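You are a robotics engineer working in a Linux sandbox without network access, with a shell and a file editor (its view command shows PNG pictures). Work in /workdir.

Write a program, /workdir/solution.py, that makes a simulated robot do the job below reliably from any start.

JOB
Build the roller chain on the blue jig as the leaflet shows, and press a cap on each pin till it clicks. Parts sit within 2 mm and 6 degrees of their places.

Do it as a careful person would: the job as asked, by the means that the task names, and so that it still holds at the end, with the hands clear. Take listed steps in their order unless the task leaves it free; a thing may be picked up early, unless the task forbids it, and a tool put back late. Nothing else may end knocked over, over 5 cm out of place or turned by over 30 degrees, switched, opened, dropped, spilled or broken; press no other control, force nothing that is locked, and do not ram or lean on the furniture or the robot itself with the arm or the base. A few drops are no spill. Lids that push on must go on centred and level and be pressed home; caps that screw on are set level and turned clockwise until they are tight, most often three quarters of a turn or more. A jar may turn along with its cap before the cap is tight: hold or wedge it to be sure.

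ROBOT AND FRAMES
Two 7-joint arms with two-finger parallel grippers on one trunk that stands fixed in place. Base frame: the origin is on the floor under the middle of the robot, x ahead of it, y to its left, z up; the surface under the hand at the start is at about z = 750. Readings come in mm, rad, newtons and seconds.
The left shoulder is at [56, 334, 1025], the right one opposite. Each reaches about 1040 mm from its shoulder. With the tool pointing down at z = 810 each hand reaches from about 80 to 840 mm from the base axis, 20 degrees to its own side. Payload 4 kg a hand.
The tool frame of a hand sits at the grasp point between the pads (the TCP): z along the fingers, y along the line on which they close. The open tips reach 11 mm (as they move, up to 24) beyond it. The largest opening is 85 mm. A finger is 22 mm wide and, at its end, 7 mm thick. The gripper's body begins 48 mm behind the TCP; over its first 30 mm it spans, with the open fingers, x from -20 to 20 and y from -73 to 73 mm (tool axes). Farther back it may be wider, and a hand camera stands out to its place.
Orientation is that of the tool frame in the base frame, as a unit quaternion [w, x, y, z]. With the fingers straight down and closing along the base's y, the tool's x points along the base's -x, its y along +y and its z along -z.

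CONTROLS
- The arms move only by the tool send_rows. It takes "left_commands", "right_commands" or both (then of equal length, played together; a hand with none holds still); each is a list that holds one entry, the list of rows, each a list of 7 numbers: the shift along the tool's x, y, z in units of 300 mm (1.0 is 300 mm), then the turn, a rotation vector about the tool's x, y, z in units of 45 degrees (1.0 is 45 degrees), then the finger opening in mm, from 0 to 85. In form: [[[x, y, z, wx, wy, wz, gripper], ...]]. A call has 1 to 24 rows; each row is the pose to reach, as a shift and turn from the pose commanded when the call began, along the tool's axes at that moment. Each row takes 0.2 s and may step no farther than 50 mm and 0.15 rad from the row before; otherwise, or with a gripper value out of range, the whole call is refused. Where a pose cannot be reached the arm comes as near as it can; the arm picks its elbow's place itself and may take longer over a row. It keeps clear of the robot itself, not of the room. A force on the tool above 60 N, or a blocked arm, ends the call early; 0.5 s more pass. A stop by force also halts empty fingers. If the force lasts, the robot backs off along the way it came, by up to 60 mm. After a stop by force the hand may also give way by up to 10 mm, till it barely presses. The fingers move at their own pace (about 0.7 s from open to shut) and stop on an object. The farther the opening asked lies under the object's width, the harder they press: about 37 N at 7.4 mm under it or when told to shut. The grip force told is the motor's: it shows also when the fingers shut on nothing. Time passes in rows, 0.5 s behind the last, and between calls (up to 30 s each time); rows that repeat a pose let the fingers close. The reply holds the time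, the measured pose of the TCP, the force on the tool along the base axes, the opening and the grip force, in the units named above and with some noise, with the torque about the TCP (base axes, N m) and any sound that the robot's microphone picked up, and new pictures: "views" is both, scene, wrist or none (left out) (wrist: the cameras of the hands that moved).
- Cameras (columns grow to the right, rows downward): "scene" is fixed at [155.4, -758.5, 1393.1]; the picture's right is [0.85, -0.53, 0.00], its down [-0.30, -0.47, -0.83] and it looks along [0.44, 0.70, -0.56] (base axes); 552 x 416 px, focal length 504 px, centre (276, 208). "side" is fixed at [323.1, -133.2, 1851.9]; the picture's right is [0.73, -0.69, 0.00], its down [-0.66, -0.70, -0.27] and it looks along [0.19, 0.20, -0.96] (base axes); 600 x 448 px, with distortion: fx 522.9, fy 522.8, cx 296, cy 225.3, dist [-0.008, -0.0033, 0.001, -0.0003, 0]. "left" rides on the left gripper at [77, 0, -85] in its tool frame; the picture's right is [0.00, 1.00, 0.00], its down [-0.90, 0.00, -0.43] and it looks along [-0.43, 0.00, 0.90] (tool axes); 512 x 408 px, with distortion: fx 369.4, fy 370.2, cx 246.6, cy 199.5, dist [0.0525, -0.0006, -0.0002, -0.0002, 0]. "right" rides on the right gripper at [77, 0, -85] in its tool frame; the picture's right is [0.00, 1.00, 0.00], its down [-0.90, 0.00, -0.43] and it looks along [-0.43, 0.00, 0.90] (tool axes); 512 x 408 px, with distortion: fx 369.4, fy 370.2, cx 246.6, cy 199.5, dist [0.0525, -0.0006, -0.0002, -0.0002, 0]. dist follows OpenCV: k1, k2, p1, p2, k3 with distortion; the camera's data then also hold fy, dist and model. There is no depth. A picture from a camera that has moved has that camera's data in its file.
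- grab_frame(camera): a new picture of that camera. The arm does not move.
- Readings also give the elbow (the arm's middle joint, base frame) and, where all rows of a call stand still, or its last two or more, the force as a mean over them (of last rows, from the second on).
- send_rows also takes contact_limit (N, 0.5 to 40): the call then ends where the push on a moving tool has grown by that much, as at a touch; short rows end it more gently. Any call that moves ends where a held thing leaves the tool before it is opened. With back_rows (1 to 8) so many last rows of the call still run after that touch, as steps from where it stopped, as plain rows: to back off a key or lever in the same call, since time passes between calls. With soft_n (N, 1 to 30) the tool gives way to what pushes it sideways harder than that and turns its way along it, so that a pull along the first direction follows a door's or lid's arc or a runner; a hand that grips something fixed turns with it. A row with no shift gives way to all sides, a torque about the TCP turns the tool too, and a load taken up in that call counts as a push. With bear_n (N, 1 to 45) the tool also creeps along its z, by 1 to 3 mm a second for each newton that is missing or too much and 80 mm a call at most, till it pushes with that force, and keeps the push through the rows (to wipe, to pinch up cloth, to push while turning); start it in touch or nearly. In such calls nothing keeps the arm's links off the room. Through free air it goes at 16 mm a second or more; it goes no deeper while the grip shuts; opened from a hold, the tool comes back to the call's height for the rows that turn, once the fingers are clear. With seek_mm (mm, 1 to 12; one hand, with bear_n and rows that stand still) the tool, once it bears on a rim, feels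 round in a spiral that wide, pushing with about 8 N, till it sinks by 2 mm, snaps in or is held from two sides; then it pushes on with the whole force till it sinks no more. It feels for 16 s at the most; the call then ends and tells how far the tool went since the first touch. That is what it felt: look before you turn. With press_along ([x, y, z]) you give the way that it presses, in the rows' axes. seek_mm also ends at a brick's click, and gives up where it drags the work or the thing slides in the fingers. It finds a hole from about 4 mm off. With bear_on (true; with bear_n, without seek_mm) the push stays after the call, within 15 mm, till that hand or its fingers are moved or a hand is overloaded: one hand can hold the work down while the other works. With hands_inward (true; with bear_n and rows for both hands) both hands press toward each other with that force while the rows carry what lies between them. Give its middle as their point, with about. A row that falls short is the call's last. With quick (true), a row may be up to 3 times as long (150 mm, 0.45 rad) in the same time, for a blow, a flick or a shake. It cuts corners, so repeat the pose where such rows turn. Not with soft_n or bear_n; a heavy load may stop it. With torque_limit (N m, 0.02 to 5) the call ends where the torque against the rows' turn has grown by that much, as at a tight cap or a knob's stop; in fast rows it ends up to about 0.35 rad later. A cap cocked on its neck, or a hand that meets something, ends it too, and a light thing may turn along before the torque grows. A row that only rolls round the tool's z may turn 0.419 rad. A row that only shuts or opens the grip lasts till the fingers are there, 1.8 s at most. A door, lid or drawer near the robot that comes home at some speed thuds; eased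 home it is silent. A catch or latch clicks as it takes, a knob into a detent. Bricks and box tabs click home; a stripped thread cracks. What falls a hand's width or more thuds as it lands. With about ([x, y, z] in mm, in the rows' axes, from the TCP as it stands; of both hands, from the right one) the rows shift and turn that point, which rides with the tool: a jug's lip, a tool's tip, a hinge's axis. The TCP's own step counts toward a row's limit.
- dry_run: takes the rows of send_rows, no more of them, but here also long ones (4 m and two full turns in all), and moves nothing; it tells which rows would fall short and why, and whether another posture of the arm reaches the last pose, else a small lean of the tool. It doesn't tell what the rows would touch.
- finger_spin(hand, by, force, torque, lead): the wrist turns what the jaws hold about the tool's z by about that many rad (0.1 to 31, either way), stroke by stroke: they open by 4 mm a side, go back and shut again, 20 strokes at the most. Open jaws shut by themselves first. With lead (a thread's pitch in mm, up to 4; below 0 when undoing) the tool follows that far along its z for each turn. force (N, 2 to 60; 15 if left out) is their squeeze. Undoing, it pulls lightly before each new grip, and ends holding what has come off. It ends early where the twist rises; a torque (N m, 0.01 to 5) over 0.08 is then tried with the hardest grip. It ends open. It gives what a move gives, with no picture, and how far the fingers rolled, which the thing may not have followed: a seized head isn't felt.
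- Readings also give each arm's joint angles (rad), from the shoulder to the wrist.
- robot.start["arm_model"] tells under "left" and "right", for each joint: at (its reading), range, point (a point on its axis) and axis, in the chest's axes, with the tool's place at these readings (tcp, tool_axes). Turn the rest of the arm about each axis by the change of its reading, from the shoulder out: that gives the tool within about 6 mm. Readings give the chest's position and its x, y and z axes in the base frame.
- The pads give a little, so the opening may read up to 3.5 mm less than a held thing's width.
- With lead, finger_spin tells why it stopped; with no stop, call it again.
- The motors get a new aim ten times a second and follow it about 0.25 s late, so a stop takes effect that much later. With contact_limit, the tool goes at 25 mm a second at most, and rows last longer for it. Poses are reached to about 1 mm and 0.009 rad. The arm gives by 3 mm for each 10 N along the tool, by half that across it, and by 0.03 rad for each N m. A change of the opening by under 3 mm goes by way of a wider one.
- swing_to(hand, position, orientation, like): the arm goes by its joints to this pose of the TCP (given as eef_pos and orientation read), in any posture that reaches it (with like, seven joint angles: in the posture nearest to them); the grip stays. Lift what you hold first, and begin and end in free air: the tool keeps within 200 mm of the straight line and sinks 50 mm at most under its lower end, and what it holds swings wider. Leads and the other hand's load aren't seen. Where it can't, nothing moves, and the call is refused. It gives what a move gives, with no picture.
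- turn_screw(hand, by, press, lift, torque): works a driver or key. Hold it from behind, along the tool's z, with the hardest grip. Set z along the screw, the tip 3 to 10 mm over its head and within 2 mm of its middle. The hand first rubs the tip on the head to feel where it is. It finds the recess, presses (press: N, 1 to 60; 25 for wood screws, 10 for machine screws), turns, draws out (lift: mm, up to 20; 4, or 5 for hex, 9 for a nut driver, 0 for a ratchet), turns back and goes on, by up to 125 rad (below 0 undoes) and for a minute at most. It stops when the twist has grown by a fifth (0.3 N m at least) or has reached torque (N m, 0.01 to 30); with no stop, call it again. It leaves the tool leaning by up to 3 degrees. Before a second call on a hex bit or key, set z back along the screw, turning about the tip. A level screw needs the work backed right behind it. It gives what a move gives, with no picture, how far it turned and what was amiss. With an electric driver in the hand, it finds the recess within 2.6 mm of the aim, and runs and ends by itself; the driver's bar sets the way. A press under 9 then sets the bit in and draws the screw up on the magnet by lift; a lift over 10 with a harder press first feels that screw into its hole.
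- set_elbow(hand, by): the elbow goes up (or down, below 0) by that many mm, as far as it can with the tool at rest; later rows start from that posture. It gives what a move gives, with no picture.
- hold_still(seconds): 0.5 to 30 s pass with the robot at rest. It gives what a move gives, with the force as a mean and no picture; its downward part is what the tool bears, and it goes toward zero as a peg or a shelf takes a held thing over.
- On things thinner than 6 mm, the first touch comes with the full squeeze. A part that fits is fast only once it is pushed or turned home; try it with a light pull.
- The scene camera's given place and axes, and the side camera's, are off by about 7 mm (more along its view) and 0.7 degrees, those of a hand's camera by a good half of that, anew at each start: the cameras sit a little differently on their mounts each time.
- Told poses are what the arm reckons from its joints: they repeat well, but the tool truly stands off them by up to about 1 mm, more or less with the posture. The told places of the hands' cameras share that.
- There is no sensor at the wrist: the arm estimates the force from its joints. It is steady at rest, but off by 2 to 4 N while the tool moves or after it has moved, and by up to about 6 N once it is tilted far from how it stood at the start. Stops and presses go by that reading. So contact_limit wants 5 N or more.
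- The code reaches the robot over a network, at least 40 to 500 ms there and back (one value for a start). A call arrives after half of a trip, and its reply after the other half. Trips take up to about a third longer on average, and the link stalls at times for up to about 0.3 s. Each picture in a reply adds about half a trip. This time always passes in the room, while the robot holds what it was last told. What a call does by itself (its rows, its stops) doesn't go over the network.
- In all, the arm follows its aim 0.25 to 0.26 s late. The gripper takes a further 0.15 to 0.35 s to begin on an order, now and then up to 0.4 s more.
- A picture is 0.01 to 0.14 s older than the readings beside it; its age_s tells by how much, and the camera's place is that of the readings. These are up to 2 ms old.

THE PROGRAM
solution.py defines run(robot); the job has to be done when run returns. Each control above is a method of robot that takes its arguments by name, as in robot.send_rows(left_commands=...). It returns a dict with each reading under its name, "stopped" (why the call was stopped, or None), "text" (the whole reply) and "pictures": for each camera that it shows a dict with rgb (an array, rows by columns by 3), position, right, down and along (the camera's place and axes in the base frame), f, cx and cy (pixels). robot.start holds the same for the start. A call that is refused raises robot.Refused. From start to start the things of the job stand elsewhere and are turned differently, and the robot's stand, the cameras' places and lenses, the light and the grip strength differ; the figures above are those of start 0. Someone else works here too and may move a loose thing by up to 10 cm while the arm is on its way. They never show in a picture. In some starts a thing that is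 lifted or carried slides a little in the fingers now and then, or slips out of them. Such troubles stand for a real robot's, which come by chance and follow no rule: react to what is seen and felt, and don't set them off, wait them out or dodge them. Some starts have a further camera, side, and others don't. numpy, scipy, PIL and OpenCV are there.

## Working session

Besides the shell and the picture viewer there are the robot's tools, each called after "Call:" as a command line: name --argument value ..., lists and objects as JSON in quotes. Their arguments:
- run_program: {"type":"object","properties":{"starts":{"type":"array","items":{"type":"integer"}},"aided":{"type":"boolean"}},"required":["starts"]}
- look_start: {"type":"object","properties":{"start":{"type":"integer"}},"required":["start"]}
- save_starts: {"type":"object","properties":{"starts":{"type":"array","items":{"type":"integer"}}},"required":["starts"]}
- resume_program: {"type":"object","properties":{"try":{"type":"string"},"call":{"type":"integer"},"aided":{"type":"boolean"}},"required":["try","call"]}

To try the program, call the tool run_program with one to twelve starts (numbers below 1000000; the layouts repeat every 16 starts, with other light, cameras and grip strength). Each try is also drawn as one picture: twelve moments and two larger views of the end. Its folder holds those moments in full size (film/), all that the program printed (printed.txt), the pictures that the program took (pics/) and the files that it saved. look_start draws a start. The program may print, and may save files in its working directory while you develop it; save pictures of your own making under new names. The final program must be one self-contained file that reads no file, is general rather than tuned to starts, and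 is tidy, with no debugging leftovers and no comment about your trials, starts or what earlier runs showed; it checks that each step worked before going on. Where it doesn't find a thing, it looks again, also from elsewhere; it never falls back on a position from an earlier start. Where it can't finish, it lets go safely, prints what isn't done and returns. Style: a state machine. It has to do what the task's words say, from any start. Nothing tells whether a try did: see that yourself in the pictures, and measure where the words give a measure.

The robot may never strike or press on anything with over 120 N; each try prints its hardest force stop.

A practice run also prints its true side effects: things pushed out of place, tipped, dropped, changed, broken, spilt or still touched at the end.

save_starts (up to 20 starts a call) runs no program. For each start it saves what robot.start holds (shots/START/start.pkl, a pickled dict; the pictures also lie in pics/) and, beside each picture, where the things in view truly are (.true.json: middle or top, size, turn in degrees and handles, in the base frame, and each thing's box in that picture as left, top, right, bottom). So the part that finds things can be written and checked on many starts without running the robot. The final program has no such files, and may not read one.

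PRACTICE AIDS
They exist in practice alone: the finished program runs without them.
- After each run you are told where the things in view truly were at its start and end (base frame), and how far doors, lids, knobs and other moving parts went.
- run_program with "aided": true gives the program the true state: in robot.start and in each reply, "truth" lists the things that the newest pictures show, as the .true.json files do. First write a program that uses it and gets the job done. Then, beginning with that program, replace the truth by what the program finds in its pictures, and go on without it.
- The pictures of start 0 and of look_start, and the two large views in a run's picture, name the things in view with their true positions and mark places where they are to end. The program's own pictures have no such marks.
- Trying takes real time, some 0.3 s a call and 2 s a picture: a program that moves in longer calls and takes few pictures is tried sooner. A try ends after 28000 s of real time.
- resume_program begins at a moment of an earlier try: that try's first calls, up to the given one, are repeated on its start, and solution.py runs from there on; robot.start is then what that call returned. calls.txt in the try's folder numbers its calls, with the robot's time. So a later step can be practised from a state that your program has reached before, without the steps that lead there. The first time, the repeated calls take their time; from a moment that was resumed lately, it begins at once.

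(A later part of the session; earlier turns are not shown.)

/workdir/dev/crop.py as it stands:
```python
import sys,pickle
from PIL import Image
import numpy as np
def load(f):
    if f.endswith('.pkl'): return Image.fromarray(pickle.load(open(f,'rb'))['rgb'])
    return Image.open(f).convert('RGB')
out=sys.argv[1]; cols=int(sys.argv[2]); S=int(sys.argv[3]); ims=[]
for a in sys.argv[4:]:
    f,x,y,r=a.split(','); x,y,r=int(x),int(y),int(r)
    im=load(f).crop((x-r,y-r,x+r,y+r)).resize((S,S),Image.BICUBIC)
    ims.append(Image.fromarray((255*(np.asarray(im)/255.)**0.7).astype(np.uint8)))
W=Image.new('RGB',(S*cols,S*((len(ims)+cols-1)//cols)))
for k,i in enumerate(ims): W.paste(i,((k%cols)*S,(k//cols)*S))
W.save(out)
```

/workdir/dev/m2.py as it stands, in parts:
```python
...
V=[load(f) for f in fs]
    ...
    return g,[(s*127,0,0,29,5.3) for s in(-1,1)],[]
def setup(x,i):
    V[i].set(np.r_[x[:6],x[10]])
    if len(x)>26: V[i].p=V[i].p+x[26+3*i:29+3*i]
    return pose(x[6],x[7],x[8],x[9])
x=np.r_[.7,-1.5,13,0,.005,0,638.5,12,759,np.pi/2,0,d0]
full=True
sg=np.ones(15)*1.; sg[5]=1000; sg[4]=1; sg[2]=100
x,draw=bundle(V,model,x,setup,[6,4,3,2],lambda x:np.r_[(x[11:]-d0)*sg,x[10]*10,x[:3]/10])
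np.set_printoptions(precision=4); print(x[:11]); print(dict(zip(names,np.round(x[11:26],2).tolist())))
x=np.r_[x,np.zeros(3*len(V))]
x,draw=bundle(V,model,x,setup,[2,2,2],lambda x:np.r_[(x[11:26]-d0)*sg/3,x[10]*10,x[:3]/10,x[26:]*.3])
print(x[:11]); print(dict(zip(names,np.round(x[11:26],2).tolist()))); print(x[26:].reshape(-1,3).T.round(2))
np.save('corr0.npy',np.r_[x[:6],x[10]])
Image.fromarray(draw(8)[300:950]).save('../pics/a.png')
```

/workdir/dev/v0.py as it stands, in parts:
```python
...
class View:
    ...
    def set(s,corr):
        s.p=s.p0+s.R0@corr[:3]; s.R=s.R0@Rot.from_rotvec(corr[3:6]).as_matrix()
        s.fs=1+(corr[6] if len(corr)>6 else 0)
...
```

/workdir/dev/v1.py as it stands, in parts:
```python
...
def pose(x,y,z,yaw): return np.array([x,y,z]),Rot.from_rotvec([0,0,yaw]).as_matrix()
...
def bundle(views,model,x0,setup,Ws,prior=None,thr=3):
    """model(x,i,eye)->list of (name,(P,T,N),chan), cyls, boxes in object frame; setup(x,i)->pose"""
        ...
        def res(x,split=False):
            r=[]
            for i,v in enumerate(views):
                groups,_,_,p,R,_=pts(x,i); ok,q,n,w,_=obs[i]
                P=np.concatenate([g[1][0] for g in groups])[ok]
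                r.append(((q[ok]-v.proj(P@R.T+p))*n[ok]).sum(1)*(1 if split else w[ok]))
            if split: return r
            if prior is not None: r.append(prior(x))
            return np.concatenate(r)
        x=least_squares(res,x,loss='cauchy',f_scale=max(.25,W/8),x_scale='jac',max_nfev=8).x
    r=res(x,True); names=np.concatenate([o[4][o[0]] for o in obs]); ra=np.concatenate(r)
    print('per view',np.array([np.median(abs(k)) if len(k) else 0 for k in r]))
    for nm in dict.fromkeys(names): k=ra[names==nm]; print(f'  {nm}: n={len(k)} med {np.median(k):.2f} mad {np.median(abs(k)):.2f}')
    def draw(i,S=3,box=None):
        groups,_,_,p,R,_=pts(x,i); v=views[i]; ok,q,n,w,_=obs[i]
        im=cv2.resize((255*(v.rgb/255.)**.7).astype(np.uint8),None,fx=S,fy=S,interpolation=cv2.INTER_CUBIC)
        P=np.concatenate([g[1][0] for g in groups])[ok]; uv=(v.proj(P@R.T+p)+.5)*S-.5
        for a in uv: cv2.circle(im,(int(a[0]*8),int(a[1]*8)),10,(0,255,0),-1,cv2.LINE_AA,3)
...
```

```bash
cd /workdir/dev; python3 - <<'E'
s=open('v1.py').read()
s=s.replace("x=least_squares(res,x,loss='cauchy',f_scale=max(.25,W/8),x_scale='jac',max_nfev=8).x",
"""nd=sum(len(k) for k in res(x,True)); r0=res(x); J=np.stack([(res(x+1e-5*e)-r0)/1e-5 for e in np.eye(len(x))],1); dx=0*x
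        for it in range(12):
            r=r0+J@dx; w=np.ones(len(r)); w[:nd]=1/(1+(r[:nd]/max(.25,W/8))**2)
            dx=-np.linalg.solve((J.T*w)@J+1e-9*np.eye(len(x)),(J.T*w)@r0)
        x=x+dx""")
open('v1.py','w').write(s)
s=open('m2.py').read()
s=s[:s.index('def setup')]+'''
def setup(x,i):
    V[i].set(np.r_[x[:6]+(x[28+6*i:34+6*i] if len(x)>28 else 0),x[10]])
    V[i].k=np.array(V[i].d['dist'])+[x[26],0,0,0,0]; V[i].f=np.array([V[i].d['f'],V[i].d['fy']*(1+x[27])])
    return pose(x[6],x[7],x[8],x[9])
x=np.r_[.7,-1.5,13,0,.005,0,638.5,12,759,np.pi/2,0,d0,0,0]
full=True
sg=np.ones(15)*1.; sg[5]=1000; sg[4]=1; sg[2]=100
x,draw=bundle(V,model,x,setup,[6,4,3,2],lambda x:np.r_[(x[11:26]-d0)*sg,x[10]*1e5,x[:3]/10,x[26:28]*1e5])
np.set_printoptions(precision=4); print(x[:11],x[26:28]); print(dict(zip(names,np.round(x[11:26],2).tolist())))
x=np.r_[x,np.zeros(6*len(V))]
for ff in (1e5,10):
  x,draw=bundle(V,model,x,setup,[3,2,2,2],lambda x:np.r_[(x[11:26]-d0)*sg/3,x[10]*ff,x[:3]/10,x[26:28]*ff,x[28:]*np.tile([.3,.3,.3,150,150,150],len(V))])
  print(x[:11],x[26:28]); print(dict(zip(names,np.round(x[11:26],2).tolist()))); print((x[28:].reshape(-1,6)*[1,1,1,1e3,1e3,1e3]).T.round(1))
np.save('corr0.npy',np.r_[x[:6],x[10]])
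Image.fromarray(draw(8)[300:950]).save('../pics/a.png')
'''
open('m2.py','w').write(s)
E
time python3 m2.py | grep -v 'n='
```

```text
per view [0.379 0.312 0.32  0.333 0.278 0.271 0.419 0.663 0.59  0.395 0.404 0.318 0.357 1.089 0.361]
[ -0.1622  -1.904   11.9881  -0.0002   0.0096  -0.0009 638.5723  11.8084 758.1619   1.574   -0.    ] [-0.  0.]
{'L': 166.79, 'Wd': 34.91, 'Lb': 167.0, 'Wb': 35.13, 'H': 10.26, 'pitch': 50.8, 'colr': 11.05, 'colz': 9.16, 'postr': 5.7, 'postz': 27.73, 'spr': 2.21, 'bx': 154.96, 'by': 24.16, 'bz': 3.37, 'br': 4.45}
per view [0.1411 0.11   0.1722 0.1108 0.1187 0.1525 0.1027 0.1364 0.1774 0.1007 0.0948 0.1077 0.1356 0.0842 0.1494]
[  1.0746  -0.9985  10.2665   0.0006   0.0044  -0.0002 638.9709  11.5475 759.0276   1.5733   0.    ] [-0. -0.]
{'L': 167.27, 'Wd': 35.11, 'Lb': 167.0, 'Wb': 35.41, 'H': 10.08, 'pitch': 50.8, 'colr': 11.14, 'colz': 9.25, 'postr': 5.83, 'postz': 27.98, 'spr': 2.29, 'bx': 155.38, 'by': 24.35, 'bz': 3.43, 'br': 4.51}
[[ 1.1  1.1 -0.4 -0.6 -0.6 -0.7 -0.6 -0.  -0.6 -0.7 -0.3  0.2  0.3  0.8  1.2]
 [ 0.1 -0.1 -0.3 -0.2 -0.3 -0.8  0.2  0.2 -0.3 -0.4 -0.1  0.3 -0.4  1.2  0.9]
 [-1.7 -0.5  0.2  0.2  0.1  0.3  0.7  1.1  0.7  1.  -0.8 -0.9 -0.7  0.1  1.4]
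 [ 0.1  0.1  0.4  1.3  0.8  0.2  0.8 -0.8 -1.1  0.5 -1.5  0.  -1.3 -0.8  1.3]
 [ 0.1  0.5 -0.3 -0.1 -0.1 -0.8  0.4  0.9 -0.3 -0.2  0.4 -0.8 -0.1  0.6 -0.3]
 [-0.1 -0.7 -0.2 -0.7 -1.3 -0.6  0.9  2.9 -0.8 -1.1  0.4 -0.5  1.1  1.1 -0.5]]
per view [0.1361 0.1117 0.1726 0.115  0.1335 0.1588 0.0935 0.1277 0.1531 0.0997 0.0959 0.1071 0.1342 0.0821 0.1453]
[  1.0918  -0.8276  10.3795   0.0017   0.0044  -0.0003 638.9451  11.5666 758.9786   1.5734  -0.0004] [-0.0006 -0.0012]
{'L': 167.29, 'Wd': 35.13, 'Lb': 167.0, 'Wb': 35.42, 'H': 10.15, 'pitch': 50.8, 'colr': 11.14, 'colz': 9.28, 'postr': 5.84, 'postz': 28.04, 'spr': 2.29, 'bx': 155.4, 'by': 24.35, 'bz': 3.44, 'br': 4.51}
[[ 1.1  1.1 -0.4 -0.6 -0.6 -0.7 -0.6 -0.1 -0.5 -0.7 -0.2  0.2  0.3  0.8  1.2]
 [ 0.3 -0.1 -0.4 -0.2 -0.3 -0.9  0.1  0.2 -0.3 -0.4 -0.   0.3 -0.4  1.2  0.8]
 [-1.6 -0.5  0.1  0.1  0.1  0.2  0.7  1.1  0.6  0.9 -0.8 -0.8 -0.5  0.1  1.4]
 [ 0.1  0.2  0.6  1.4  0.8  0.2  0.7 -0.8 -1.   0.6 -1.4 -0.2 -1.5 -0.9  1.2]
 [ 0.2  0.5 -0.4 -0.2 -0.  -0.6  0.5  1.  -0.5 -0.4  0.1 -0.5 -0.   0.7 -0.2]
 [-0.2 -0.7 -0.2 -0.7 -1.4 -0.7  1.   2.6 -0.7 -0.9  0.6 -0.8  1.3  1.1 -0.5]]
real	0m15.707s
user	0m16.843s
sys	0m0.206s
```

```bash
cd /workdir; R=runs/004_start0; ls $R/*.pkl | tail -9; python3 dev/crop.py pics/a.png 3 480 runs/003_start0/008_cap.pkl,75,335,75 runs/003_start0/008_cap.pkl,435,335,75 $R/012_fing.pkl,130,330,80 $R/013_fing.pkl,150,325,85 $R/014_fing.pkl,240,325,85 $R/018_left.pkl,190,345,65
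```

```text
runs/004_start0/012_fing.pkl
runs/004_start0/013_fing.pkl
runs/004_start0/014_fing.pkl
runs/004_start0/015_fing.pkl
runs/004_start0/016_fing.pkl
runs/004_start0/017_scene.pkl
runs/004_start0/018_left.pkl
runs/004_start0/019_left.pkl
runs/004_start0/020_left.pkl
```

View /workdir/pics/a.png

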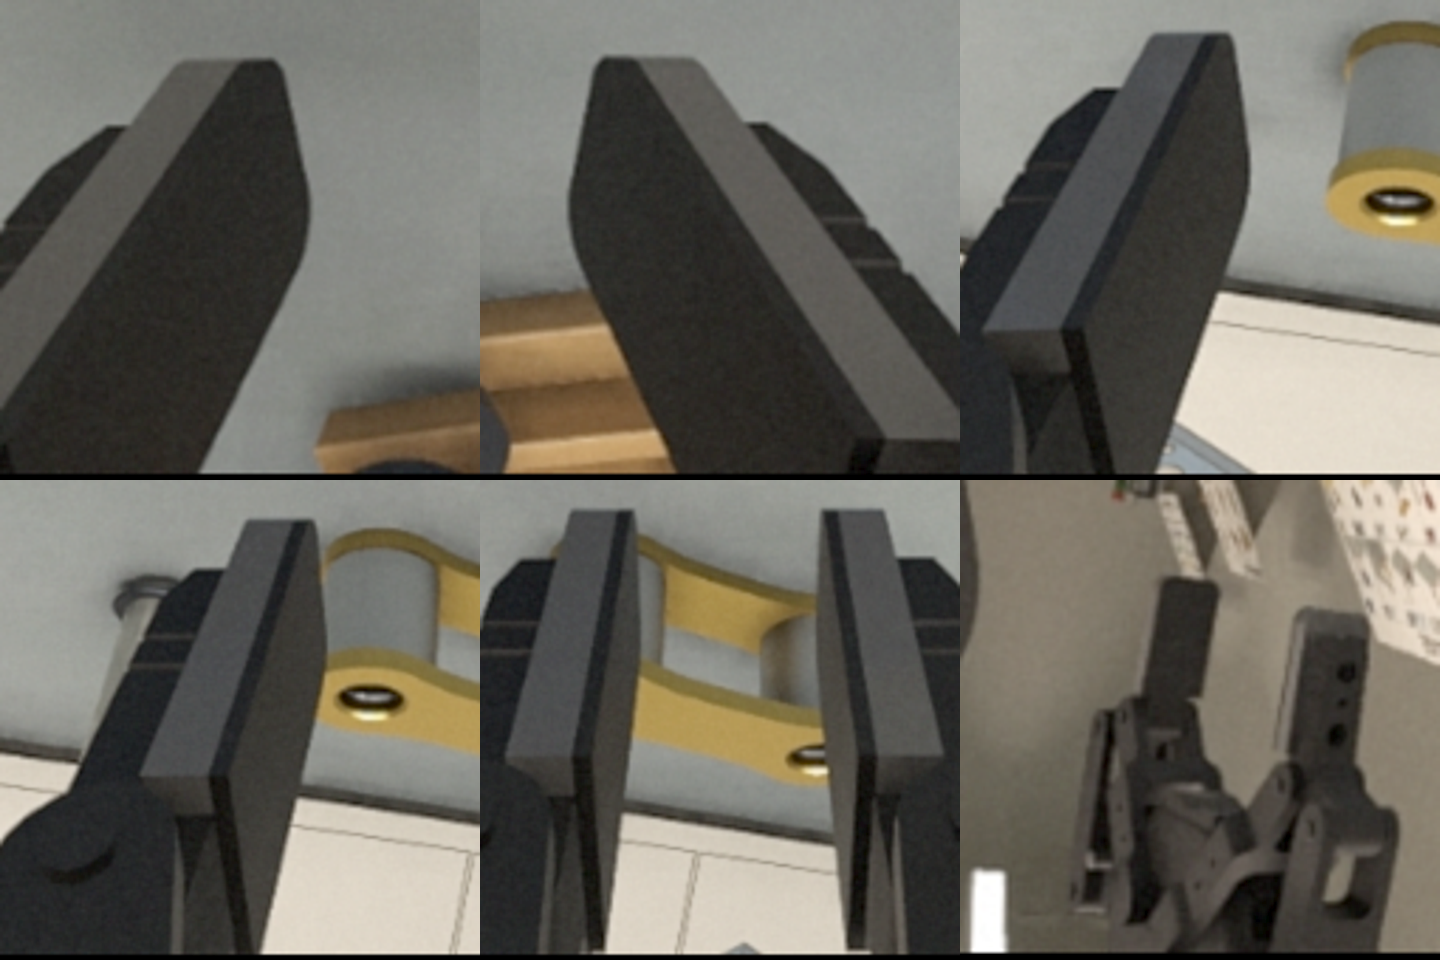

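```bash
cd /workdir; cat > dev/collect.py <<'E'
import numpy as np, pickle, time, cv2
from scipy.spatial.transform import Rotation as Rot
np.set_printoptions(suppress=True,precision=3,linewidth=200)
DOWN=np.diag([-1.,1,-1])
def rot(v): return Rot.from_rotvec(v).as_matrix()
def q2R(q): return Rot.from_quat([q[1],q[2],q[3],q[0]]).as_matrix()
def tool(yaw=0,lean=0): return rot([0,0,np.radians(yaw)])@rot([0,-np.radians(lean),0])@DOWN
SH={'left':np.array([60.,335,1025]),'right':np.array([60.,-335,1025])}
class Rob:
    def __init__(s,robot):
        s.r=robot; s.last=robot.start; s.grip={h:85. for h in SH}; s.n=0
        s.cmd={h:s.pose(h) for h in SH}; s.yl={h:np.zeros(2) for h in SH}; s.log=[]
    def pose(s,h): return np.array(s.last[h+'_eef_pos'],float), q2R(s.last[h+'_orientation'])
    def go(s,goals,hold=0,step=45,**kw):
        paths={}; n=1
        for h,(p,yl,g) in goals.items():
            n=max(n,int(np.ceil(max(np.linalg.norm(np.array(p)-s.cmd[h][0])/step,np.linalg.norm(np.array(yl)-s.yl[h])/7.5))))
        for h,(p,yl,g) in goals.items():
            p0=s.cmd[h][0]
            paths[h]=[(p0+(np.array(p)-p0)*k/n,tool(*(s.yl[h]+(np.array(yl)-s.yl[h])*k/n))) for k in list(range(1,n+1))+[n]*hold]
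            s.yl[h]=np.array(yl,float)
            if g is not None: s.grip[h]=g
        for a in range(0,n+hold,24):
            args={}
            for h,path in paths.items():
                p0,R0=s.cmd[h]
                args[h+'_commands']=[[list(map(float,[*(R0.T@(p-p0)/300),*(Rot.from_matrix(R0.T@R).as_rotvec()/(np.pi/4)),s.grip[h]])) for p,R in path[a:a+24]]]
                s.cmd[h]=path[a:a+24][-1]
            s.last=s.r.send_rows(**args,**kw)
            if s.last['stopped'] or 'out of reach' in s.last['text']:
                for h in paths: s.cmd[h]=s.pose(h)
                break
        for h in goals: s.say(h)
    def say(s,h):
        L=s.last; q,Q=s.pose(h); p,R=s.cmd[h]
        extra=[l for l in L['text'].split('\n') if not l.startswith(('t:','left_','right_','chest','left joints','right joints','truth'))]
        print(f"t={L['t']} {h} {q} {s.yl[h]} err {np.round(q-p,1)} {np.round(Rot.from_matrix(Q@R.T).as_rotvec(),3)} F {L[h+'_contact_force']} op {L[h+'_opening']} gf {L[h+'_finger_force']} q {L[h+'_joint angles']} el {L[h+'_elbow']} stop {L['stopped']} {extra or ''}")
        s.log.append((h,q,Q,L[h+'_joint angles'],L[h+'_elbow']))
    def snap(s,cam,name):
        r=s.r.grab_frame(camera=cam)
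        d=dict(r['pictures'][cam]); 
        for h in SH: d[h+'_pose']=s.pose(h); d[h+'_opening']=s.last[h+'_opening']
        d['truth']=r.get('truth'); d['cam']=cam
        pickle.dump(d,open(f'{s.n:03d}_{cam}_{name}.pkl','wb')); s.n+=1
        return d
def reach(h,p,yaw,lean): return np.linalg.norm(np.array(p)-310*tool(yaw,lean)[:,2]-SH[h])
def findjig(ds):
    pts=[]
    for d in ds:
        hsv=cv2.cvtColor(d['rgb'],cv2.COLOR_RGB2HSV); m=(abs(hsv[...,0].astype(int)-107)<10)&(hsv[...,1]>95)&(hsv[...,2]>50)
        m=cv2.morphologyEx(m.astype(np.uint8),cv2.MORPH_OPEN,np.ones((5,5)))
        v,u=np.nonzero(m); r=np.outer((u-d['cx'])/d['f'],d['right'])+np.outer((v-d['cy'])/d['f'],d['down'])+d['along']
        P=d['position']+r*((760-d['position'][2])/r[:,2])[:,None]; pts.append(P[:,:2])
    P=np.concatenate(pts); P=P[(P[:,0]>300)&(P[:,0]<760)&(abs(P[:,1])<350)]
    G=np.zeros((500,500),np.uint8); G[(P[:,0]/2).astype(int),(P[:,1]/2+250).astype(int)]=1
    n,lab,st,_=cv2.connectedComponentsWithStats(cv2.morphologyEx(G,cv2.MORPH_CLOSE,np.ones((3,3))))
    Q=np.argwhere(lab==1+st[1:,4].argmax())*2.-[0,500]; c=Q.mean(0); a=np.linalg.eigh(np.cov(Q.T))[1][:,1]
    return c,a*np.sign(a[1])
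PARK={'left':([400,470,1050],(-90,0),85),'right':([400,-470,1050],(-90,0),85)}
def run(robot):
    r=Rob(robot); ds=[]
    for x,z,lean,yl,yr in((400,1050,0,390,-130),(620,1020,10,390,-130),(620,1020,10,130,-390),(400,1050,0,130,-390)):
        r.go({'left':([x,yl,z],(-5,lean),85),'right':([x,yr,z],(-5,lean),85)})
        ds+=[r.snap('left','survey'),r.snap('right','survey')]
    c,a=findjig(ds); print('jig',c,a); jy=np.degrees(np.arctan2(a[1],a[0]))
    things={(t['name'],tuple(t['centre'])):t for d in ds for t in d['truth']}.values()
    r.go({'left':([400,470,950],(-90,0),50),'right':([400,-470,950],(-90,0),50)}); r.snap('left','fing'); r.snap('right','fing')
    r.go({'left':([400,470,950],(-90,0),22),'right':([400,-470,950],(-90,0),22)},hold=3); r.snap('left','fing'); r.snap('right','fing')
    for h,sg in(('left',1),('right',-1)):
        P=c+sg*a*60
        r.go({h:([*P,900],(jy-180,0),85)}); r.snap(h,'jig')
        r.go({h:([*P,860],(-180,0),30)}); r.snap(h,'jig')
        r.go({h:([*P,860],(jy-360,0),30)}); r.snap(h,'jig')
        P=c+sg*a*100+[-0,0]
        if not any(np.hypot(*(np.array(t['centre'][:2])-P))<45 for t in things):
            P=c+sg*a*98+[-22,0]
            r.go({h:([*P,860],(jy-360,0),0)}); r.go({h:([*P,795],(jy-360,0),0)}); r.snap(h,'low')
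            r.go({h:([*P,780],(jy-360,0),0)},step=1.5,contact_limit=6); print('TOUCH jig',h,r.pose(h)[0]); r.snap(h,'touch')
            r.go({h:([*P,860],(jy-360,0),30)})
        mine=sorted([t for t in things if t['name'] in('chain pin','roller link','retaining cap','outer plate') and (t['centre'][1]>c[1])==(sg>0)],key=lambda t:t['centre'][1])
        for t in mine:
            p=np.array(t['centre'])+[0,0,85]; p[2]=max(p[2],860)
            az=np.degrees(np.arctan2(p[1]-SH[h][1],p[0]-SH[h][0])); yaw=az-180
            if t['name'] in('roller link','outer plate'): yaw=(t['yaw']-yaw+90)%180-90+yaw
            ok=[l for l in(0,-10,-20,-30) if reach(h,p,yaw,l)<712]
            if not ok: yaw=az-180; ok=[l for l in(0,-10,-20,-30) if reach(h,p,yaw,l)<712]
            if not ok: print('skip',t); continue
            r.go({h:(p,(yaw,ok[0]),40)}); r.snap(h,t['name'].split()[1])
        r.go({h:PARK[h]})
    pickle.dump((r.log,robot.start['arm_model']),open('log.pk','wb'))
E
cp dev/collect.py solution.py
```

```text
(no output)
```

Call:
run_program --starts '[0,1,2,3]' --aided true

```text
start 0: the program crashed; ended at 20 s after 16 calls; force stops 0; side effects: none; picture: runs/005_start0/film.png
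truly, at the start (base frame, mm): chain pin middle [544.0, 379.0, 774.0], turned -107.0 degrees; outer plate middle [637.0, -195.0, 770.0], turned 10.0 degrees; chain pin middle [797.0, 142.0, 774.0], turned 79.0 degrees; outer plate middle [647.0, -248.0, 770.0], turned 10.0 degrees; chain pin middle [717.0, 266.0, 774.0], turned 118.0 degrees; outer plate middle [657.0, -301.0, 770.0], turned 10.0 degrees; chain pin middle [774.0, 9.0, 774.0], turned -17.0 degrees; outer plate middle [666.0, -354.0, 770.0], turned 10.0 degrees; roller link middle [425.0, 152.0, 765.0], turned 74.0 degrees; roller link middle [749.0, 76.0, 765.0], turned -99.0 degrees; roller link middle [736.0, -174.0, 765.0], turned 78.0 degrees; retaining cap middle [720.0, 218.0, 755.0], turned 159.0 degrees; retaining cap middle [724.0, 162.0, 755.0], turned -104.0 degrees; retaining cap middle [593.0, -445.0, 755.0], turned 119.0 degrees; retaining cap middle [529.0, -300.0, 755.0], turned -139.0 degrees; pin stand middle [600.0, 310.0, 763.0], turned -90.0 degrees
truly, at the end (base frame, mm): chain pin middle [544.0, 379.0, 774.0], turned -107.0 degrees; outer plate middle [637.0, -195.0, 770.0], turned 10.0 degrees; chain pin middle [797.0, 142.0, 774.0], turned 79.0 degrees; outer plate middle [647.0, -248.0, 770.0], turned 10.0 degrees; chain pin middle [717.0, 266.0, 774.0], turned 118.0 degrees; outer plate middle [657.0, -301.0, 770.0], turned 10.0 degrees; chain pin middle [774.0, 9.0, 774.0], turned -17.0 degrees; outer plate middle [666.0, -354.0, 770.0], turned 10.0 degrees; roller link middle [425.0, 152.0, 765.0], turned 74.0 degrees; roller link middle [749.0, 76.0, 765.0], turned -99.0 degrees; roller link middle [736.0, -174.0, 765.0], turned 78.0 degrees; retaining cap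 middle [720.0, 218.0, 755.0], turned 159.0 degrees; retaining cap middle [724.0, 162.0, 755.0], turned -104.0 degrees; retaining cap middle [593.0, -445.0, 755.0], turned 119.0 degrees; retaining cap middle [529.0, -300.0, 755.0], turned -139.0 degrees; vee block middle [400.0, -650.0, 771.0], turned 0.0 degrees
-304.2, 1361.9] stop None 
t=9.8 left [ 619.   129.9 1020.8] [-5. 10.] err [-1.  -0.1  0.8] [-0.002  0.     0.001] F [-1.2, -1.2, -1.5] op 85.2 gf 0.0 q [-0.103, 0.801, -1.089, 1.124, 0.806, 1.44, 2.396] el [356.0, 368.9, 1322.0] stop None 
t=9.8 right [ 620.7 -389.5 1019.6] [-5. 10.] err [ 0.7  0.5 -0.4] [-0.001 -0.002  0.001] F [-1.4, -0.9, 0.4] op 85.2 gf 0.1 q [-0.424, 0.567, -0.559, 1.274, 0.332, 1.21, 2.927] el [260.8, -428.1, 1382.1] stop None 
t=13.4 left [ 400.5  130.4 1050.4] [-5.  0.] err [0.5 0.4 0.4] [0.    0.    0.001] F [-0.3, 1.1, -1.1] op 85.2 gf 0.0 q [-0.314, 0.501, -1.309, 1.573, 0.487, 1.443, 2.201] el [244.0, 401.0, 1397.1] stop None 
t=13.4 right [ 400.6 -389.4 1049.5] [-5.  0.] err [ 0.6  0.6 -0.5] [-0.    -0.002 -0.003] F [-0.7, -1.0, 0.7] op 85.2 gf 0.2 q [-0.953, 0.187, -0.916, 1.721, 0.154, 1.307, 3.058] el [96.1, -393.9, 1439.0] stop None 
jig [639.243  11.094] [-0.007  1.   ]
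t=18.0 left [399.7 379.1 976.2] [-90.   0.] err [0. 0. 0.] [0. 0. 0.] F [-0.1, 1.2, -1.4] op 50.3 gf 0.1 q [-0.843, 1.316, -2.199, 1.894, 1.075, 2.047, 3.056] el [318.0, 643.0, 1135.9] stop None ['left hand out of reach, approached as far as the arm can: row 9 (row 9: joint 6, 7 at its end (1 is at the shoulder); short by 6.0 mm and 0.017 rad)']
t=18.0 right [ 400.6 -450.1  975.4] [-90.   0.] err [0. 0. 0.] [0. 0. 0.] F [-0.9, -0.6, -1.2] op 50.3 gf 0.2 q [-0.853, 0.264, -0.637, 1.854, 0.18, 1.079, 2.089] el [125.1, -414.1, 1431.8] stop None ['left hand out of reach, approached as far as the arm can: row 9 (row 9: joint 6, 7 at its end (1 is at the shoulder); short by 6.0 mm and 0.017 rad)']
Traceback (most recent call last):
  File "solution.py", line 68, in run
    r.go({'left':([400,470,950],(-90,0),22),'right':([400,-470,950],(-90,0),22)},hold=3); r.snap('left','fing'); r.snap('right','fing')
    ~~~~^^^^^^^^^^^^^^^^^^^^^^^^^^^^^^^^^^^^^^^^^^^^^^^^^^^^^^^^^^^^^^^^^^^^^^^^^^^^^^^^
  File "solution.py", line 29, in go
    s.last=s.r.send_rows(**args,**kw)
           ~~~~~~~~~~~~~^^^^^^^^^^^^^
Refused: row 1 steps farther than a row can; nothing moved

start 1: the program crashed; ended at 19 s after 16 calls; force stops 0; side effects: none; picture: runs/005_start1/film.png
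truly, at the start (base frame, mm): chain pin middle [664.0, -72.0, 786.0], turned -141.0 degrees; outer plate middle [644.0, -309.0, 770.0], turned -6.0 degrees; chain pin middle [733.0, 326.0, 774.0], turned -42.0 degrees; outer plate middle [638.0, -363.0, 770.0], turned -6.0 degrees; chain pin middle [716.0, -124.0, 757.0], turned 100.0 degrees; outer plate middle [632.0, -416.0, 770.0], turned -6.0 degrees; chain pin middle [806.0, 243.0, 774.0], turned -179.0 degrees; outer plate middle [626.0, -470.0, 770.0], turned -6.0 degrees; roller link middle [498.0, -24.0, 765.0], turned 15.0 degrees; roller link middle [680.0, 161.0, 765.0], turned 103.0 degrees; roller link middle [839.0, 156.0, 765.0], turned -132.0 degrees; retaining cap middle [772.0, -281.0, 755.0], turned -68.0 degrees; retaining cap middle [719.0, -451.0, 755.0], turned -106.0 degrees; retaining cap middle [510.0, -526.0, 755.0], turned -107.0 degrees; retaining cap middle [492.0, -231.0, 755.0], turned 42.0 degrees; plate rest middle [635.0, -389.0, 759.0], turned -96.0 degrees
truly, at the end (base frame, mm): chain pin middle [664.0, -72.0, 786.0], turned -141.0 degrees; outer plate middle [644.0, -309.0, 770.0], turned -6.0 degrees; chain pin middle [733.0, 326.0, 774.0], turned -42.0 degrees; outer plate middle [638.0, -363.0, 770.0], turned -6.0 degrees; chain pin middle [716.0, -124.0, 757.0], turned 100.0 degrees; outer plate middle [632.0, -416.0, 770.0], turned -6.0 degrees; chain pin middle [806.0, 243.0, 774.0], turned -179.0 degrees; outer plate middle [626.0, -470.0, 770.0], turned -6.0 degrees; roller link middle [498.0, -24.0, 765.0], turned 15.0 degrees; roller link middle [680.0, 161.0, 765.0], turned 103.0 degrees; roller link middle [839.0, 156.0, 765.0], turned -132.0 degrees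; retaining cap middle [772.0, -281.0, 755.0], turned -68.0 degrees; retaining cap middle [719.0, -451.0, 755.0], turned -106.0 degrees; retaining cap middle [510.0, -526.0, 755.0], turned -107.0 degrees; retaining cap middle [492.0, -231.0, 755.0], turned 42.0 degrees; plate rest middle [635.0, -389.0, 759.0], turned -96.0 degrees
 -365.8, 1312.9] stop None 
t=9.5 left [ 620.   129.8 1020.1] [-5. 10.] err [ 0.  -0.2  0.1] [0.002 0.002 0.001] F [0.8, 1.3, 1.4] op 85.0 gf 0.0 q [-0.07, 0.768, -0.984, 1.121, 0.731, 1.407, 2.438] el [347.1, 358.1, 1330.9] stop None 
t=9.5 right [ 619.4 -389.5 1020.1] [-5. 10.] err [-0.6  0.5  0.1] [ 0.005 -0.002  0.003] F [-0.6, 0.5, -0.3] op 85.0 gf 0.0 q [-0.693, 0.815, -1.281, 1.265, 0.859, 1.426, 2.592] el [286.2, -531.0, 1318.1] stop None 
t=12.9 left [ 400.2  129.6 1050.1] [-5.  0.] err [ 0.2 -0.4  0.1] [ 0.004 -0.    -0.001] F [-1.1, -0.3, -0.2] op 85.0 gf 0.0 q [-0.276, 0.45, -1.21, 1.573, 0.428, 1.417, 2.264] el [229.1, 388.0, 1406.0] stop None 
t=12.9 right [ 399.2 -389.9 1049.5] [-5.  0.] err [-0.8  0.1 -0.5] [-0.002 -0.002 -0.005] F [-0.5, 1.1, -0.4] op 85.0 gf 0.1 q [-1.222, 0.555, -1.627, 1.717, 0.56, 1.475, 2.576] el [122.1, -538.1, 1386.0] stop None 
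jig [638.653 -91.629] [-0.005  1.   ]
t=17.1 left [399.9 379.6 976.4] [-90.   0.] err [0. 0. 0.] [0. 0. 0.] F [-1.9, -0.1, 0.3] op 50.4 gf 0.1 q [-0.846, 1.318, -2.206, 1.894, 1.075, 2.049, 3.061] el [318.0, 643.9, 1135.1] stop None ['left hand out of reach, approached as far as the arm can: row 9 (row 9: joint 6, 7 at its end (1 is at the shoulder); short by 6.0 mm and 0.017 rad)']
t=17.1 right [ 399.4 -449.9  975.2] [-90.   0.] err [0. 0. 0.] [0. 0. 0.] F [-0.3, 0.4, -0.5] op 50.4 gf 0.0 q [-1.21, 0.457, -1.211, 1.843, 0.463, 1.173, 1.782] el [114.9, -502.0, 1405.1] stop None ['left hand out of reach, approached as far as the arm can: row 9 (row 9: joint 6, 7 at its end (1 is at the shoulder); short by 6.0 mm and 0.017 rad)']
Traceback (most recent call last):
  File "solution.py", line 68, in run
    r.go({'left':([400,470,950],(-90,0),22),'right':([400,-470,950],(-90,0),22)},hold=3); r.snap('left','fing'); r.snap('right','fing')
    ~~~~^^^^^^^^^^^^^^^^^^^^^^^^^^^^^^^^^^^^^^^^^^^^^^^^^^^^^^^^^^^^^^^^^^^^^^^^^^^^^^^^
  File "solution.py", line 29, in go
    s.last=s.r.send_rows(**args,**kw)
           ~~~~~~~~~~~~~^^^^^^^^^^^^^
Refused: row 1 steps farther than a row can; nothing moved

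start 2: the program crashed; ended at 11 s after 16 calls; force stops 0; side effects: none; picture: runs/005_start2/film.png
truly, at the start (base frame, mm): chain pin middle [429.0, 170.0, 774.0], turned -145.0 degrees; outer plate middle [619.0, -271.0, 770.0], turned -25.0 degrees; chain pin middle [520.0, 208.0, 788.0], turned -43.0 degrees; outer plate middle [596.0, -319.0, 770.0], turned -25.0 degrees; chain pin middle [535.0, 354.0, 774.0], turned -43.0 degrees; outer plate middle [573.0, -368.0, 770.0], turned -25.0 degrees; chain pin middle [403.0, -108.0, 774.0], turned -137.0 degrees; outer plate middle [550.0, -417.0, 770.0], turned -25.0 degrees; roller link middle [574.0, 132.0, 765.0], turned 90.0 degrees; roller link middle [663.0, 211.0, 765.0], turned 136.0 degrees; roller link middle [417.0, -26.0, 765.0], turned 167.0 degrees; retaining cap middle [621.0, -500.0, 755.0], turned -155.0 degrees; retaining cap middle [611.0, -176.0, 755.0], turned 31.0 degrees; retaining cap middle [481.0, -433.0, 755.0], turned 129.0 degrees; retaining cap middle [468.0, -154.0, 755.0], turned 15.0 degrees; pin stand middle [502.0, 221.0, 763.0], turned -88.0 degrees
truly, at the end (base frame, mm): chain pin middle [429.0, 170.0, 774.0], turned -145.0 degrees; outer plate middle [619.0, -271.0, 770.0], turned -25.0 degrees; chain pin middle [520.0, 208.0, 788.0], turned -43.0 degrees; outer plate middle [596.0, -319.0, 770.0], turned -25.0 degrees; chain pin middle [535.0, 354.0, 774.0], turned -43.0 degrees; outer plate middle [573.0, -368.0, 770.0], turned -25.0 degrees; chain pin middle [403.0, -108.0, 774.0], turned -137.0 degrees; outer plate middle [550.0, -417.0, 770.0], turned -25.0 degrees; roller link middle [574.0, 132.0, 765.0], turned 90.0 degrees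; roller link middle [663.0, 211.0, 765.0], turned 136.0 degrees; roller link middle [417.0, -26.0, 765.0], turned 167.0 degrees; retaining cap middle [621.0, -500.0, 755.0], turned -155.0 degrees; retaining cap middle [611.0, -176.0, 755.0], turned 31.0 degrees; retaining cap middle [481.0, -433.0, 755.0], turned 129.0 degrees; retaining cap middle [468.0, -154.0, 755.0], turned 15.0 degrees; pin stand middle [502.0, 221.0, 763.0], turned -88.0 degrees
[335.8, -337.0, 1342.0] stop None 
t=6.4 left [ 620.5  129.5 1019.6] [-5. 10.] err [ 0.5 -0.5 -0.4] [0.002 0.004 0.003] F [-1.0, 0.1, 1.2] op 85.1 gf 0.1 q [-0.073, 0.775, -0.998, 1.117, 0.74, 1.412, 2.431] el [349.0, 359.8, 1329.3] stop None 
t=6.4 right [ 619.9 -390.6 1020.7] [-5. 10.] err [-0.1 -0.6  0.7] [0.005 0.002 0.003] F [-0.3, -1.2, 0.0] op 85.1 gf 0.1 q [-0.583, 0.656, -0.897, 1.264, 0.559, 1.283, 2.779] el [267.1, -475.9, 1360.9] stop None 
t=8.2 left [ 399.5  130.3 1049.9] [-5.  0.] err [-0.5  0.3 -0.1] [-0.002 -0.004  0.001] F [1.4, -0.2, 0.6] op 85.1 gf 0.0 q [-0.288, 0.443, -1.213, 1.581, 0.422, 1.405, 2.265] el [225.0, 388.9, 1406.9] stop None 
t=8.2 right [ 399.8 -389.3 1049.6] [-5.  0.] err [-0.2  0.7 -0.4] [-0.004 -0.002 -0.001] F [-1.4, -0.4, 0.7] op 85.1 gf 0.1 q [-1.1, 0.246, -1.138, 1.719, 0.234, 1.325, 2.969] el [96.1, -420.9, 1433.9] stop None 
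jig [537.345 -89.593] [-0.007  1.   ]
t=11.1 left [399.6 380.  975.8] [-90.   0.] err [0. 0. 0.] [0. 0. 0.] F [-0.3, 0.5, 0.0] op 50.4 gf 0.1 q [-0.846, 1.323, -2.208, 1.895, 1.077, 2.053, 3.063] el [317.9, 645.0, 1133.1] stop None ['left hand out of reach, approached as far as the arm can: row 9 (row 9: joint 6, 7 at its end (1 is at the shoulder); short by 5.0 mm and 0.017 rad)']
t=11.1 right [ 400.  -449.8  974.8] [-90.   0.] err [0. 0. 0.] [0. 0. 0.] F [1.2, -1.6, 1.4] op 50.4 gf 0.0 q [-0.972, 0.295, -0.796, 1.854, 0.237, 1.087, 2.028] el [121.1, -432.1, 1429.0] stop None ['left hand out of reach, approached as far as the arm can: row 9 (row 9: joint 6, 7 at its end (1 is at the shoulder); short by 5.0 mm and 0.017 rad)']
Traceback (most recent call last):
  File "solution.py", line 68, in run
    r.go({'left':([400,470,950],(-90,0),22),'right':([400,-470,950],(-90,0),22)},hold=3); r.snap('left','fing'); r.snap('right','fing')
    ~~~~^^^^^^^^^^^^^^^^^^^^^^^^^^^^^^^^^^^^^^^^^^^^^^^^^^^^^^^^^^^^^^^^^^^^^^^^^^^^^^^^
  File "solution.py", line 29, in go
    s.last=s.r.send_rows(**args,**kw)
           ~~~~~~~~~~~~~^^^^^^^^^^^^^
Refused: row 1 steps farther than a row can; nothing moved

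start 3: the program crashed; ended at 15 s after 16 calls; force stops 0; side effects: none; picture: runs/005_start3/film.png
truly, at the start (base frame, mm): chain pin middle [623.0, 157.0, 774.0], turned -70.0 degrees; outer plate middle [629.0, -294.0, 770.0], turned 33.0 degrees; chain pin middle [493.0, 342.0, 774.0], turned 176.0 degrees; outer plate middle [658.0, -339.0, 770.0], turned 33.0 degrees; chain pin middle [652.0, -1.0, 774.0], turned -53.0 degrees; outer plate middle [687.0, -385.0, 770.0], turned 33.0 degrees; chain pin middle [540.0, 80.0, 774.0], turned 70.0 degrees; outer plate middle [716.0, -430.0, 770.0], turned 33.0 degrees; roller link middle [425.0, -23.0, 765.0], turned -67.0 degrees; roller link middle [666.0, -185.0, 765.0], turned 127.0 degrees; roller link middle [487.0, -120.0, 765.0], turned 76.0 degrees; retaining cap middle [751.0, 1.0, 755.0], turned 67.0 degrees; retaining cap middle [534.0, -481.0, 755.0], turned -117.0 degrees; retaining cap middle [563.0, -286.0, 755.0], turned 14.0 degrees; retaining cap middle [428.0, -310.0, 755.0], turned -108.0 degrees; pin stand middle [550.0, 210.0, 763.0], turned -90.0 degrees
truly, at the end (base frame, mm): chain pin middle [623.0, 157.0, 774.0], turned -70.0 degrees; outer plate middle [629.0, -294.0, 770.0], turned 33.0 degrees; chain pin middle [493.0, 342.0, 774.0], turned 176.0 degrees; outer plate middle [658.0, -339.0, 770.0], turned 33.0 degrees; chain pin middle [652.0, -1.0, 774.0], turned -53.0 degrees; outer plate middle [687.0, -385.0, 770.0], turned 33.0 degrees; chain pin middle [540.0, 80.0, 774.0], turned 70.0 degrees; outer plate middle [716.0, -430.0, 770.0], turned 33.0 degrees; roller link middle [425.0, -23.0, 765.0], turned -67.0 degrees; roller link middle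 [666.0, -185.0, 765.0], turned 127.0 degrees; roller link middle [487.0, -120.0, 765.0], turned 76.0 degrees; retaining cap middle [751.0, 1.0, 755.0], turned 67.0 degrees; retaining cap middle [534.0, -481.0, 755.0], turned -117.0 degrees; retaining cap middle [563.0, -286.0, 755.0], turned 14.0 degrees; retaining cap middle [428.0, -310.0, 755.0], turned -108.0 degrees; pin stand middle [550.0, 210.0, 763.0], turned -90.0 degrees
 [361.9, -363.1, 1315.9] stop None 
t=7.9 left [ 618.9  128.2 1019.7] [-5. 10.] err [-1.1 -1.8 -0.3] [-0.     0.    -0.001] F [0.8, 1.2, -1.0] op 85.2 gf 0.1 q [-0.072, 0.766, -0.99, 1.126, 0.733, 1.403, 2.435] el [347.1, 358.8, 1331.0] stop None 
t=7.9 right [ 619.8 -391.  1021.4] [-5. 10.] err [-0.2 -1.   1.4] [ 0.002 -0.002 -0.001] F [-1.1, -1.3, -0.9] op 85.2 gf 0.1 q [-0.681, 0.789, -1.227, 1.26, 0.819, 1.407, 2.616] el [281.9, -523.0, 1326.2] stop None 
t=10.7 left [ 400.   130.3 1049.4] [-5.  0.] err [ 0.   0.3 -0.6] [ 0.002 -0.     0.003] F [2.8, 1.4, -1.2] op 85.2 gf 0.1 q [-0.281, 0.447, -1.208, 1.578, 0.424, 1.412, 2.264] el [227.0, 388.0, 1406.8] stop None 
t=10.7 right [ 400.  -390.5 1050.2] [-5.  0.] err [ 0.  -0.5  0.2] [-0.004  0.002 -0.001] F [-2.3, 0.0, 0.7] op 85.2 gf 0.1 q [-1.22, 0.511, -1.571, 1.71, 0.517, 1.45, 2.635] el [118.0, -522.1, 1395.1] stop None 
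jig [588.29  -94.526] [0. 1.]
t=14.5 left [400.2 380.1 975.4] [-90.   0.] err [0. 0. 0.] [0. 0. 0.] F [1.1, 1.2, -0.6] op 50.4 gf 0.2 q [-0.845, 1.319, -2.203, 1.895, 1.079, 2.051, 3.063] el [317.9, 644.2, 1134.1] stop None ['left hand out of reach, approached as far as the arm can: row 9 (row 9: joint 6, 7 at its end (1 is at the shoulder); short by 5.0 mm and 0.017 rad)']
t=14.5 right [ 399.3 -450.5  974.8] [-90.   0.] err [0. 0. 0.] [0. 0. 0.] F [1.9, -1.5, 1.4] op 50.0 gf 0.0 q [-1.192, 0.424, -1.155, 1.848, 0.422, 1.145, 1.831] el [113.0, -489.1, 1411.0] stop None ['left hand out of reach, approached as far as the arm can: row 9 (row 9: joint 6, 7 at its end (1 is at the shoulder); short by 5.0 mm and 0.017 rad)']
Traceback (most recent call last):
  File "solution.py", line 68, in run
    r.go({'left':([400,470,950],(-90,0),22),'right':([400,-470,950],(-90,0),22)},hold=3); r.snap('left','fing'); r.snap('right','fing')
    ~~~~^^^^^^^^^^^^^^^^^^^^^^^^^^^^^^^^^^^^^^^^^^^^^^^^^^^^^^^^^^^^^^^^^^^^^^^^^^^^^^^^
  File "solution.py", line 29, in go
    s.last=s.r.send_rows(**args,**kw)
           ~~~~~~~~~~~~~^^^^^^^^^^^^^
Refused: row 1 steps farther than a row can; nothing moved
```

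```bash
cd /workdir; python3 - <<'E'
s=open('dev/collect.py').read()
s=s.replace("import numpy as np, pickle, time, cv2","import numpy as np, pickle, time, cv2, builtins\ndef print(*a):\n    with open('log.txt','a') as f: builtins.print(*a,file=f)")
s=s.replace("'left':([400,470,1050],(-90,0),85)","'left':([400,470,1050],(90,0),85)")
s=s.replace("{'left':([x,yl,z],(-5,lean),85),'right':([x,yr,z],(-5,lean),85)}","{'left':([x,yl,z],(15*(yl>300),lean),85),'right':([x,yr,z],(-15*(yr<-300),lean),85)}")
s=s.replace("'left':([400,470,950],(-90,0)","'left':([400,470,950],(90,0)")
s=s.replace("(jy-180,0),85","(jy if sg>0 else jy-180,0),85").replace("(-180,0),30","(sg*180,0),30").replace("(jy-360,0)","(jy+180 if sg>0 else jy-360,0)").replace("yaw=az-180","yaw=az+sg*180")
open('dev/collect.py','w').write(s)
E
cp dev/collect.py solution.py
```

```text
(no output)
```

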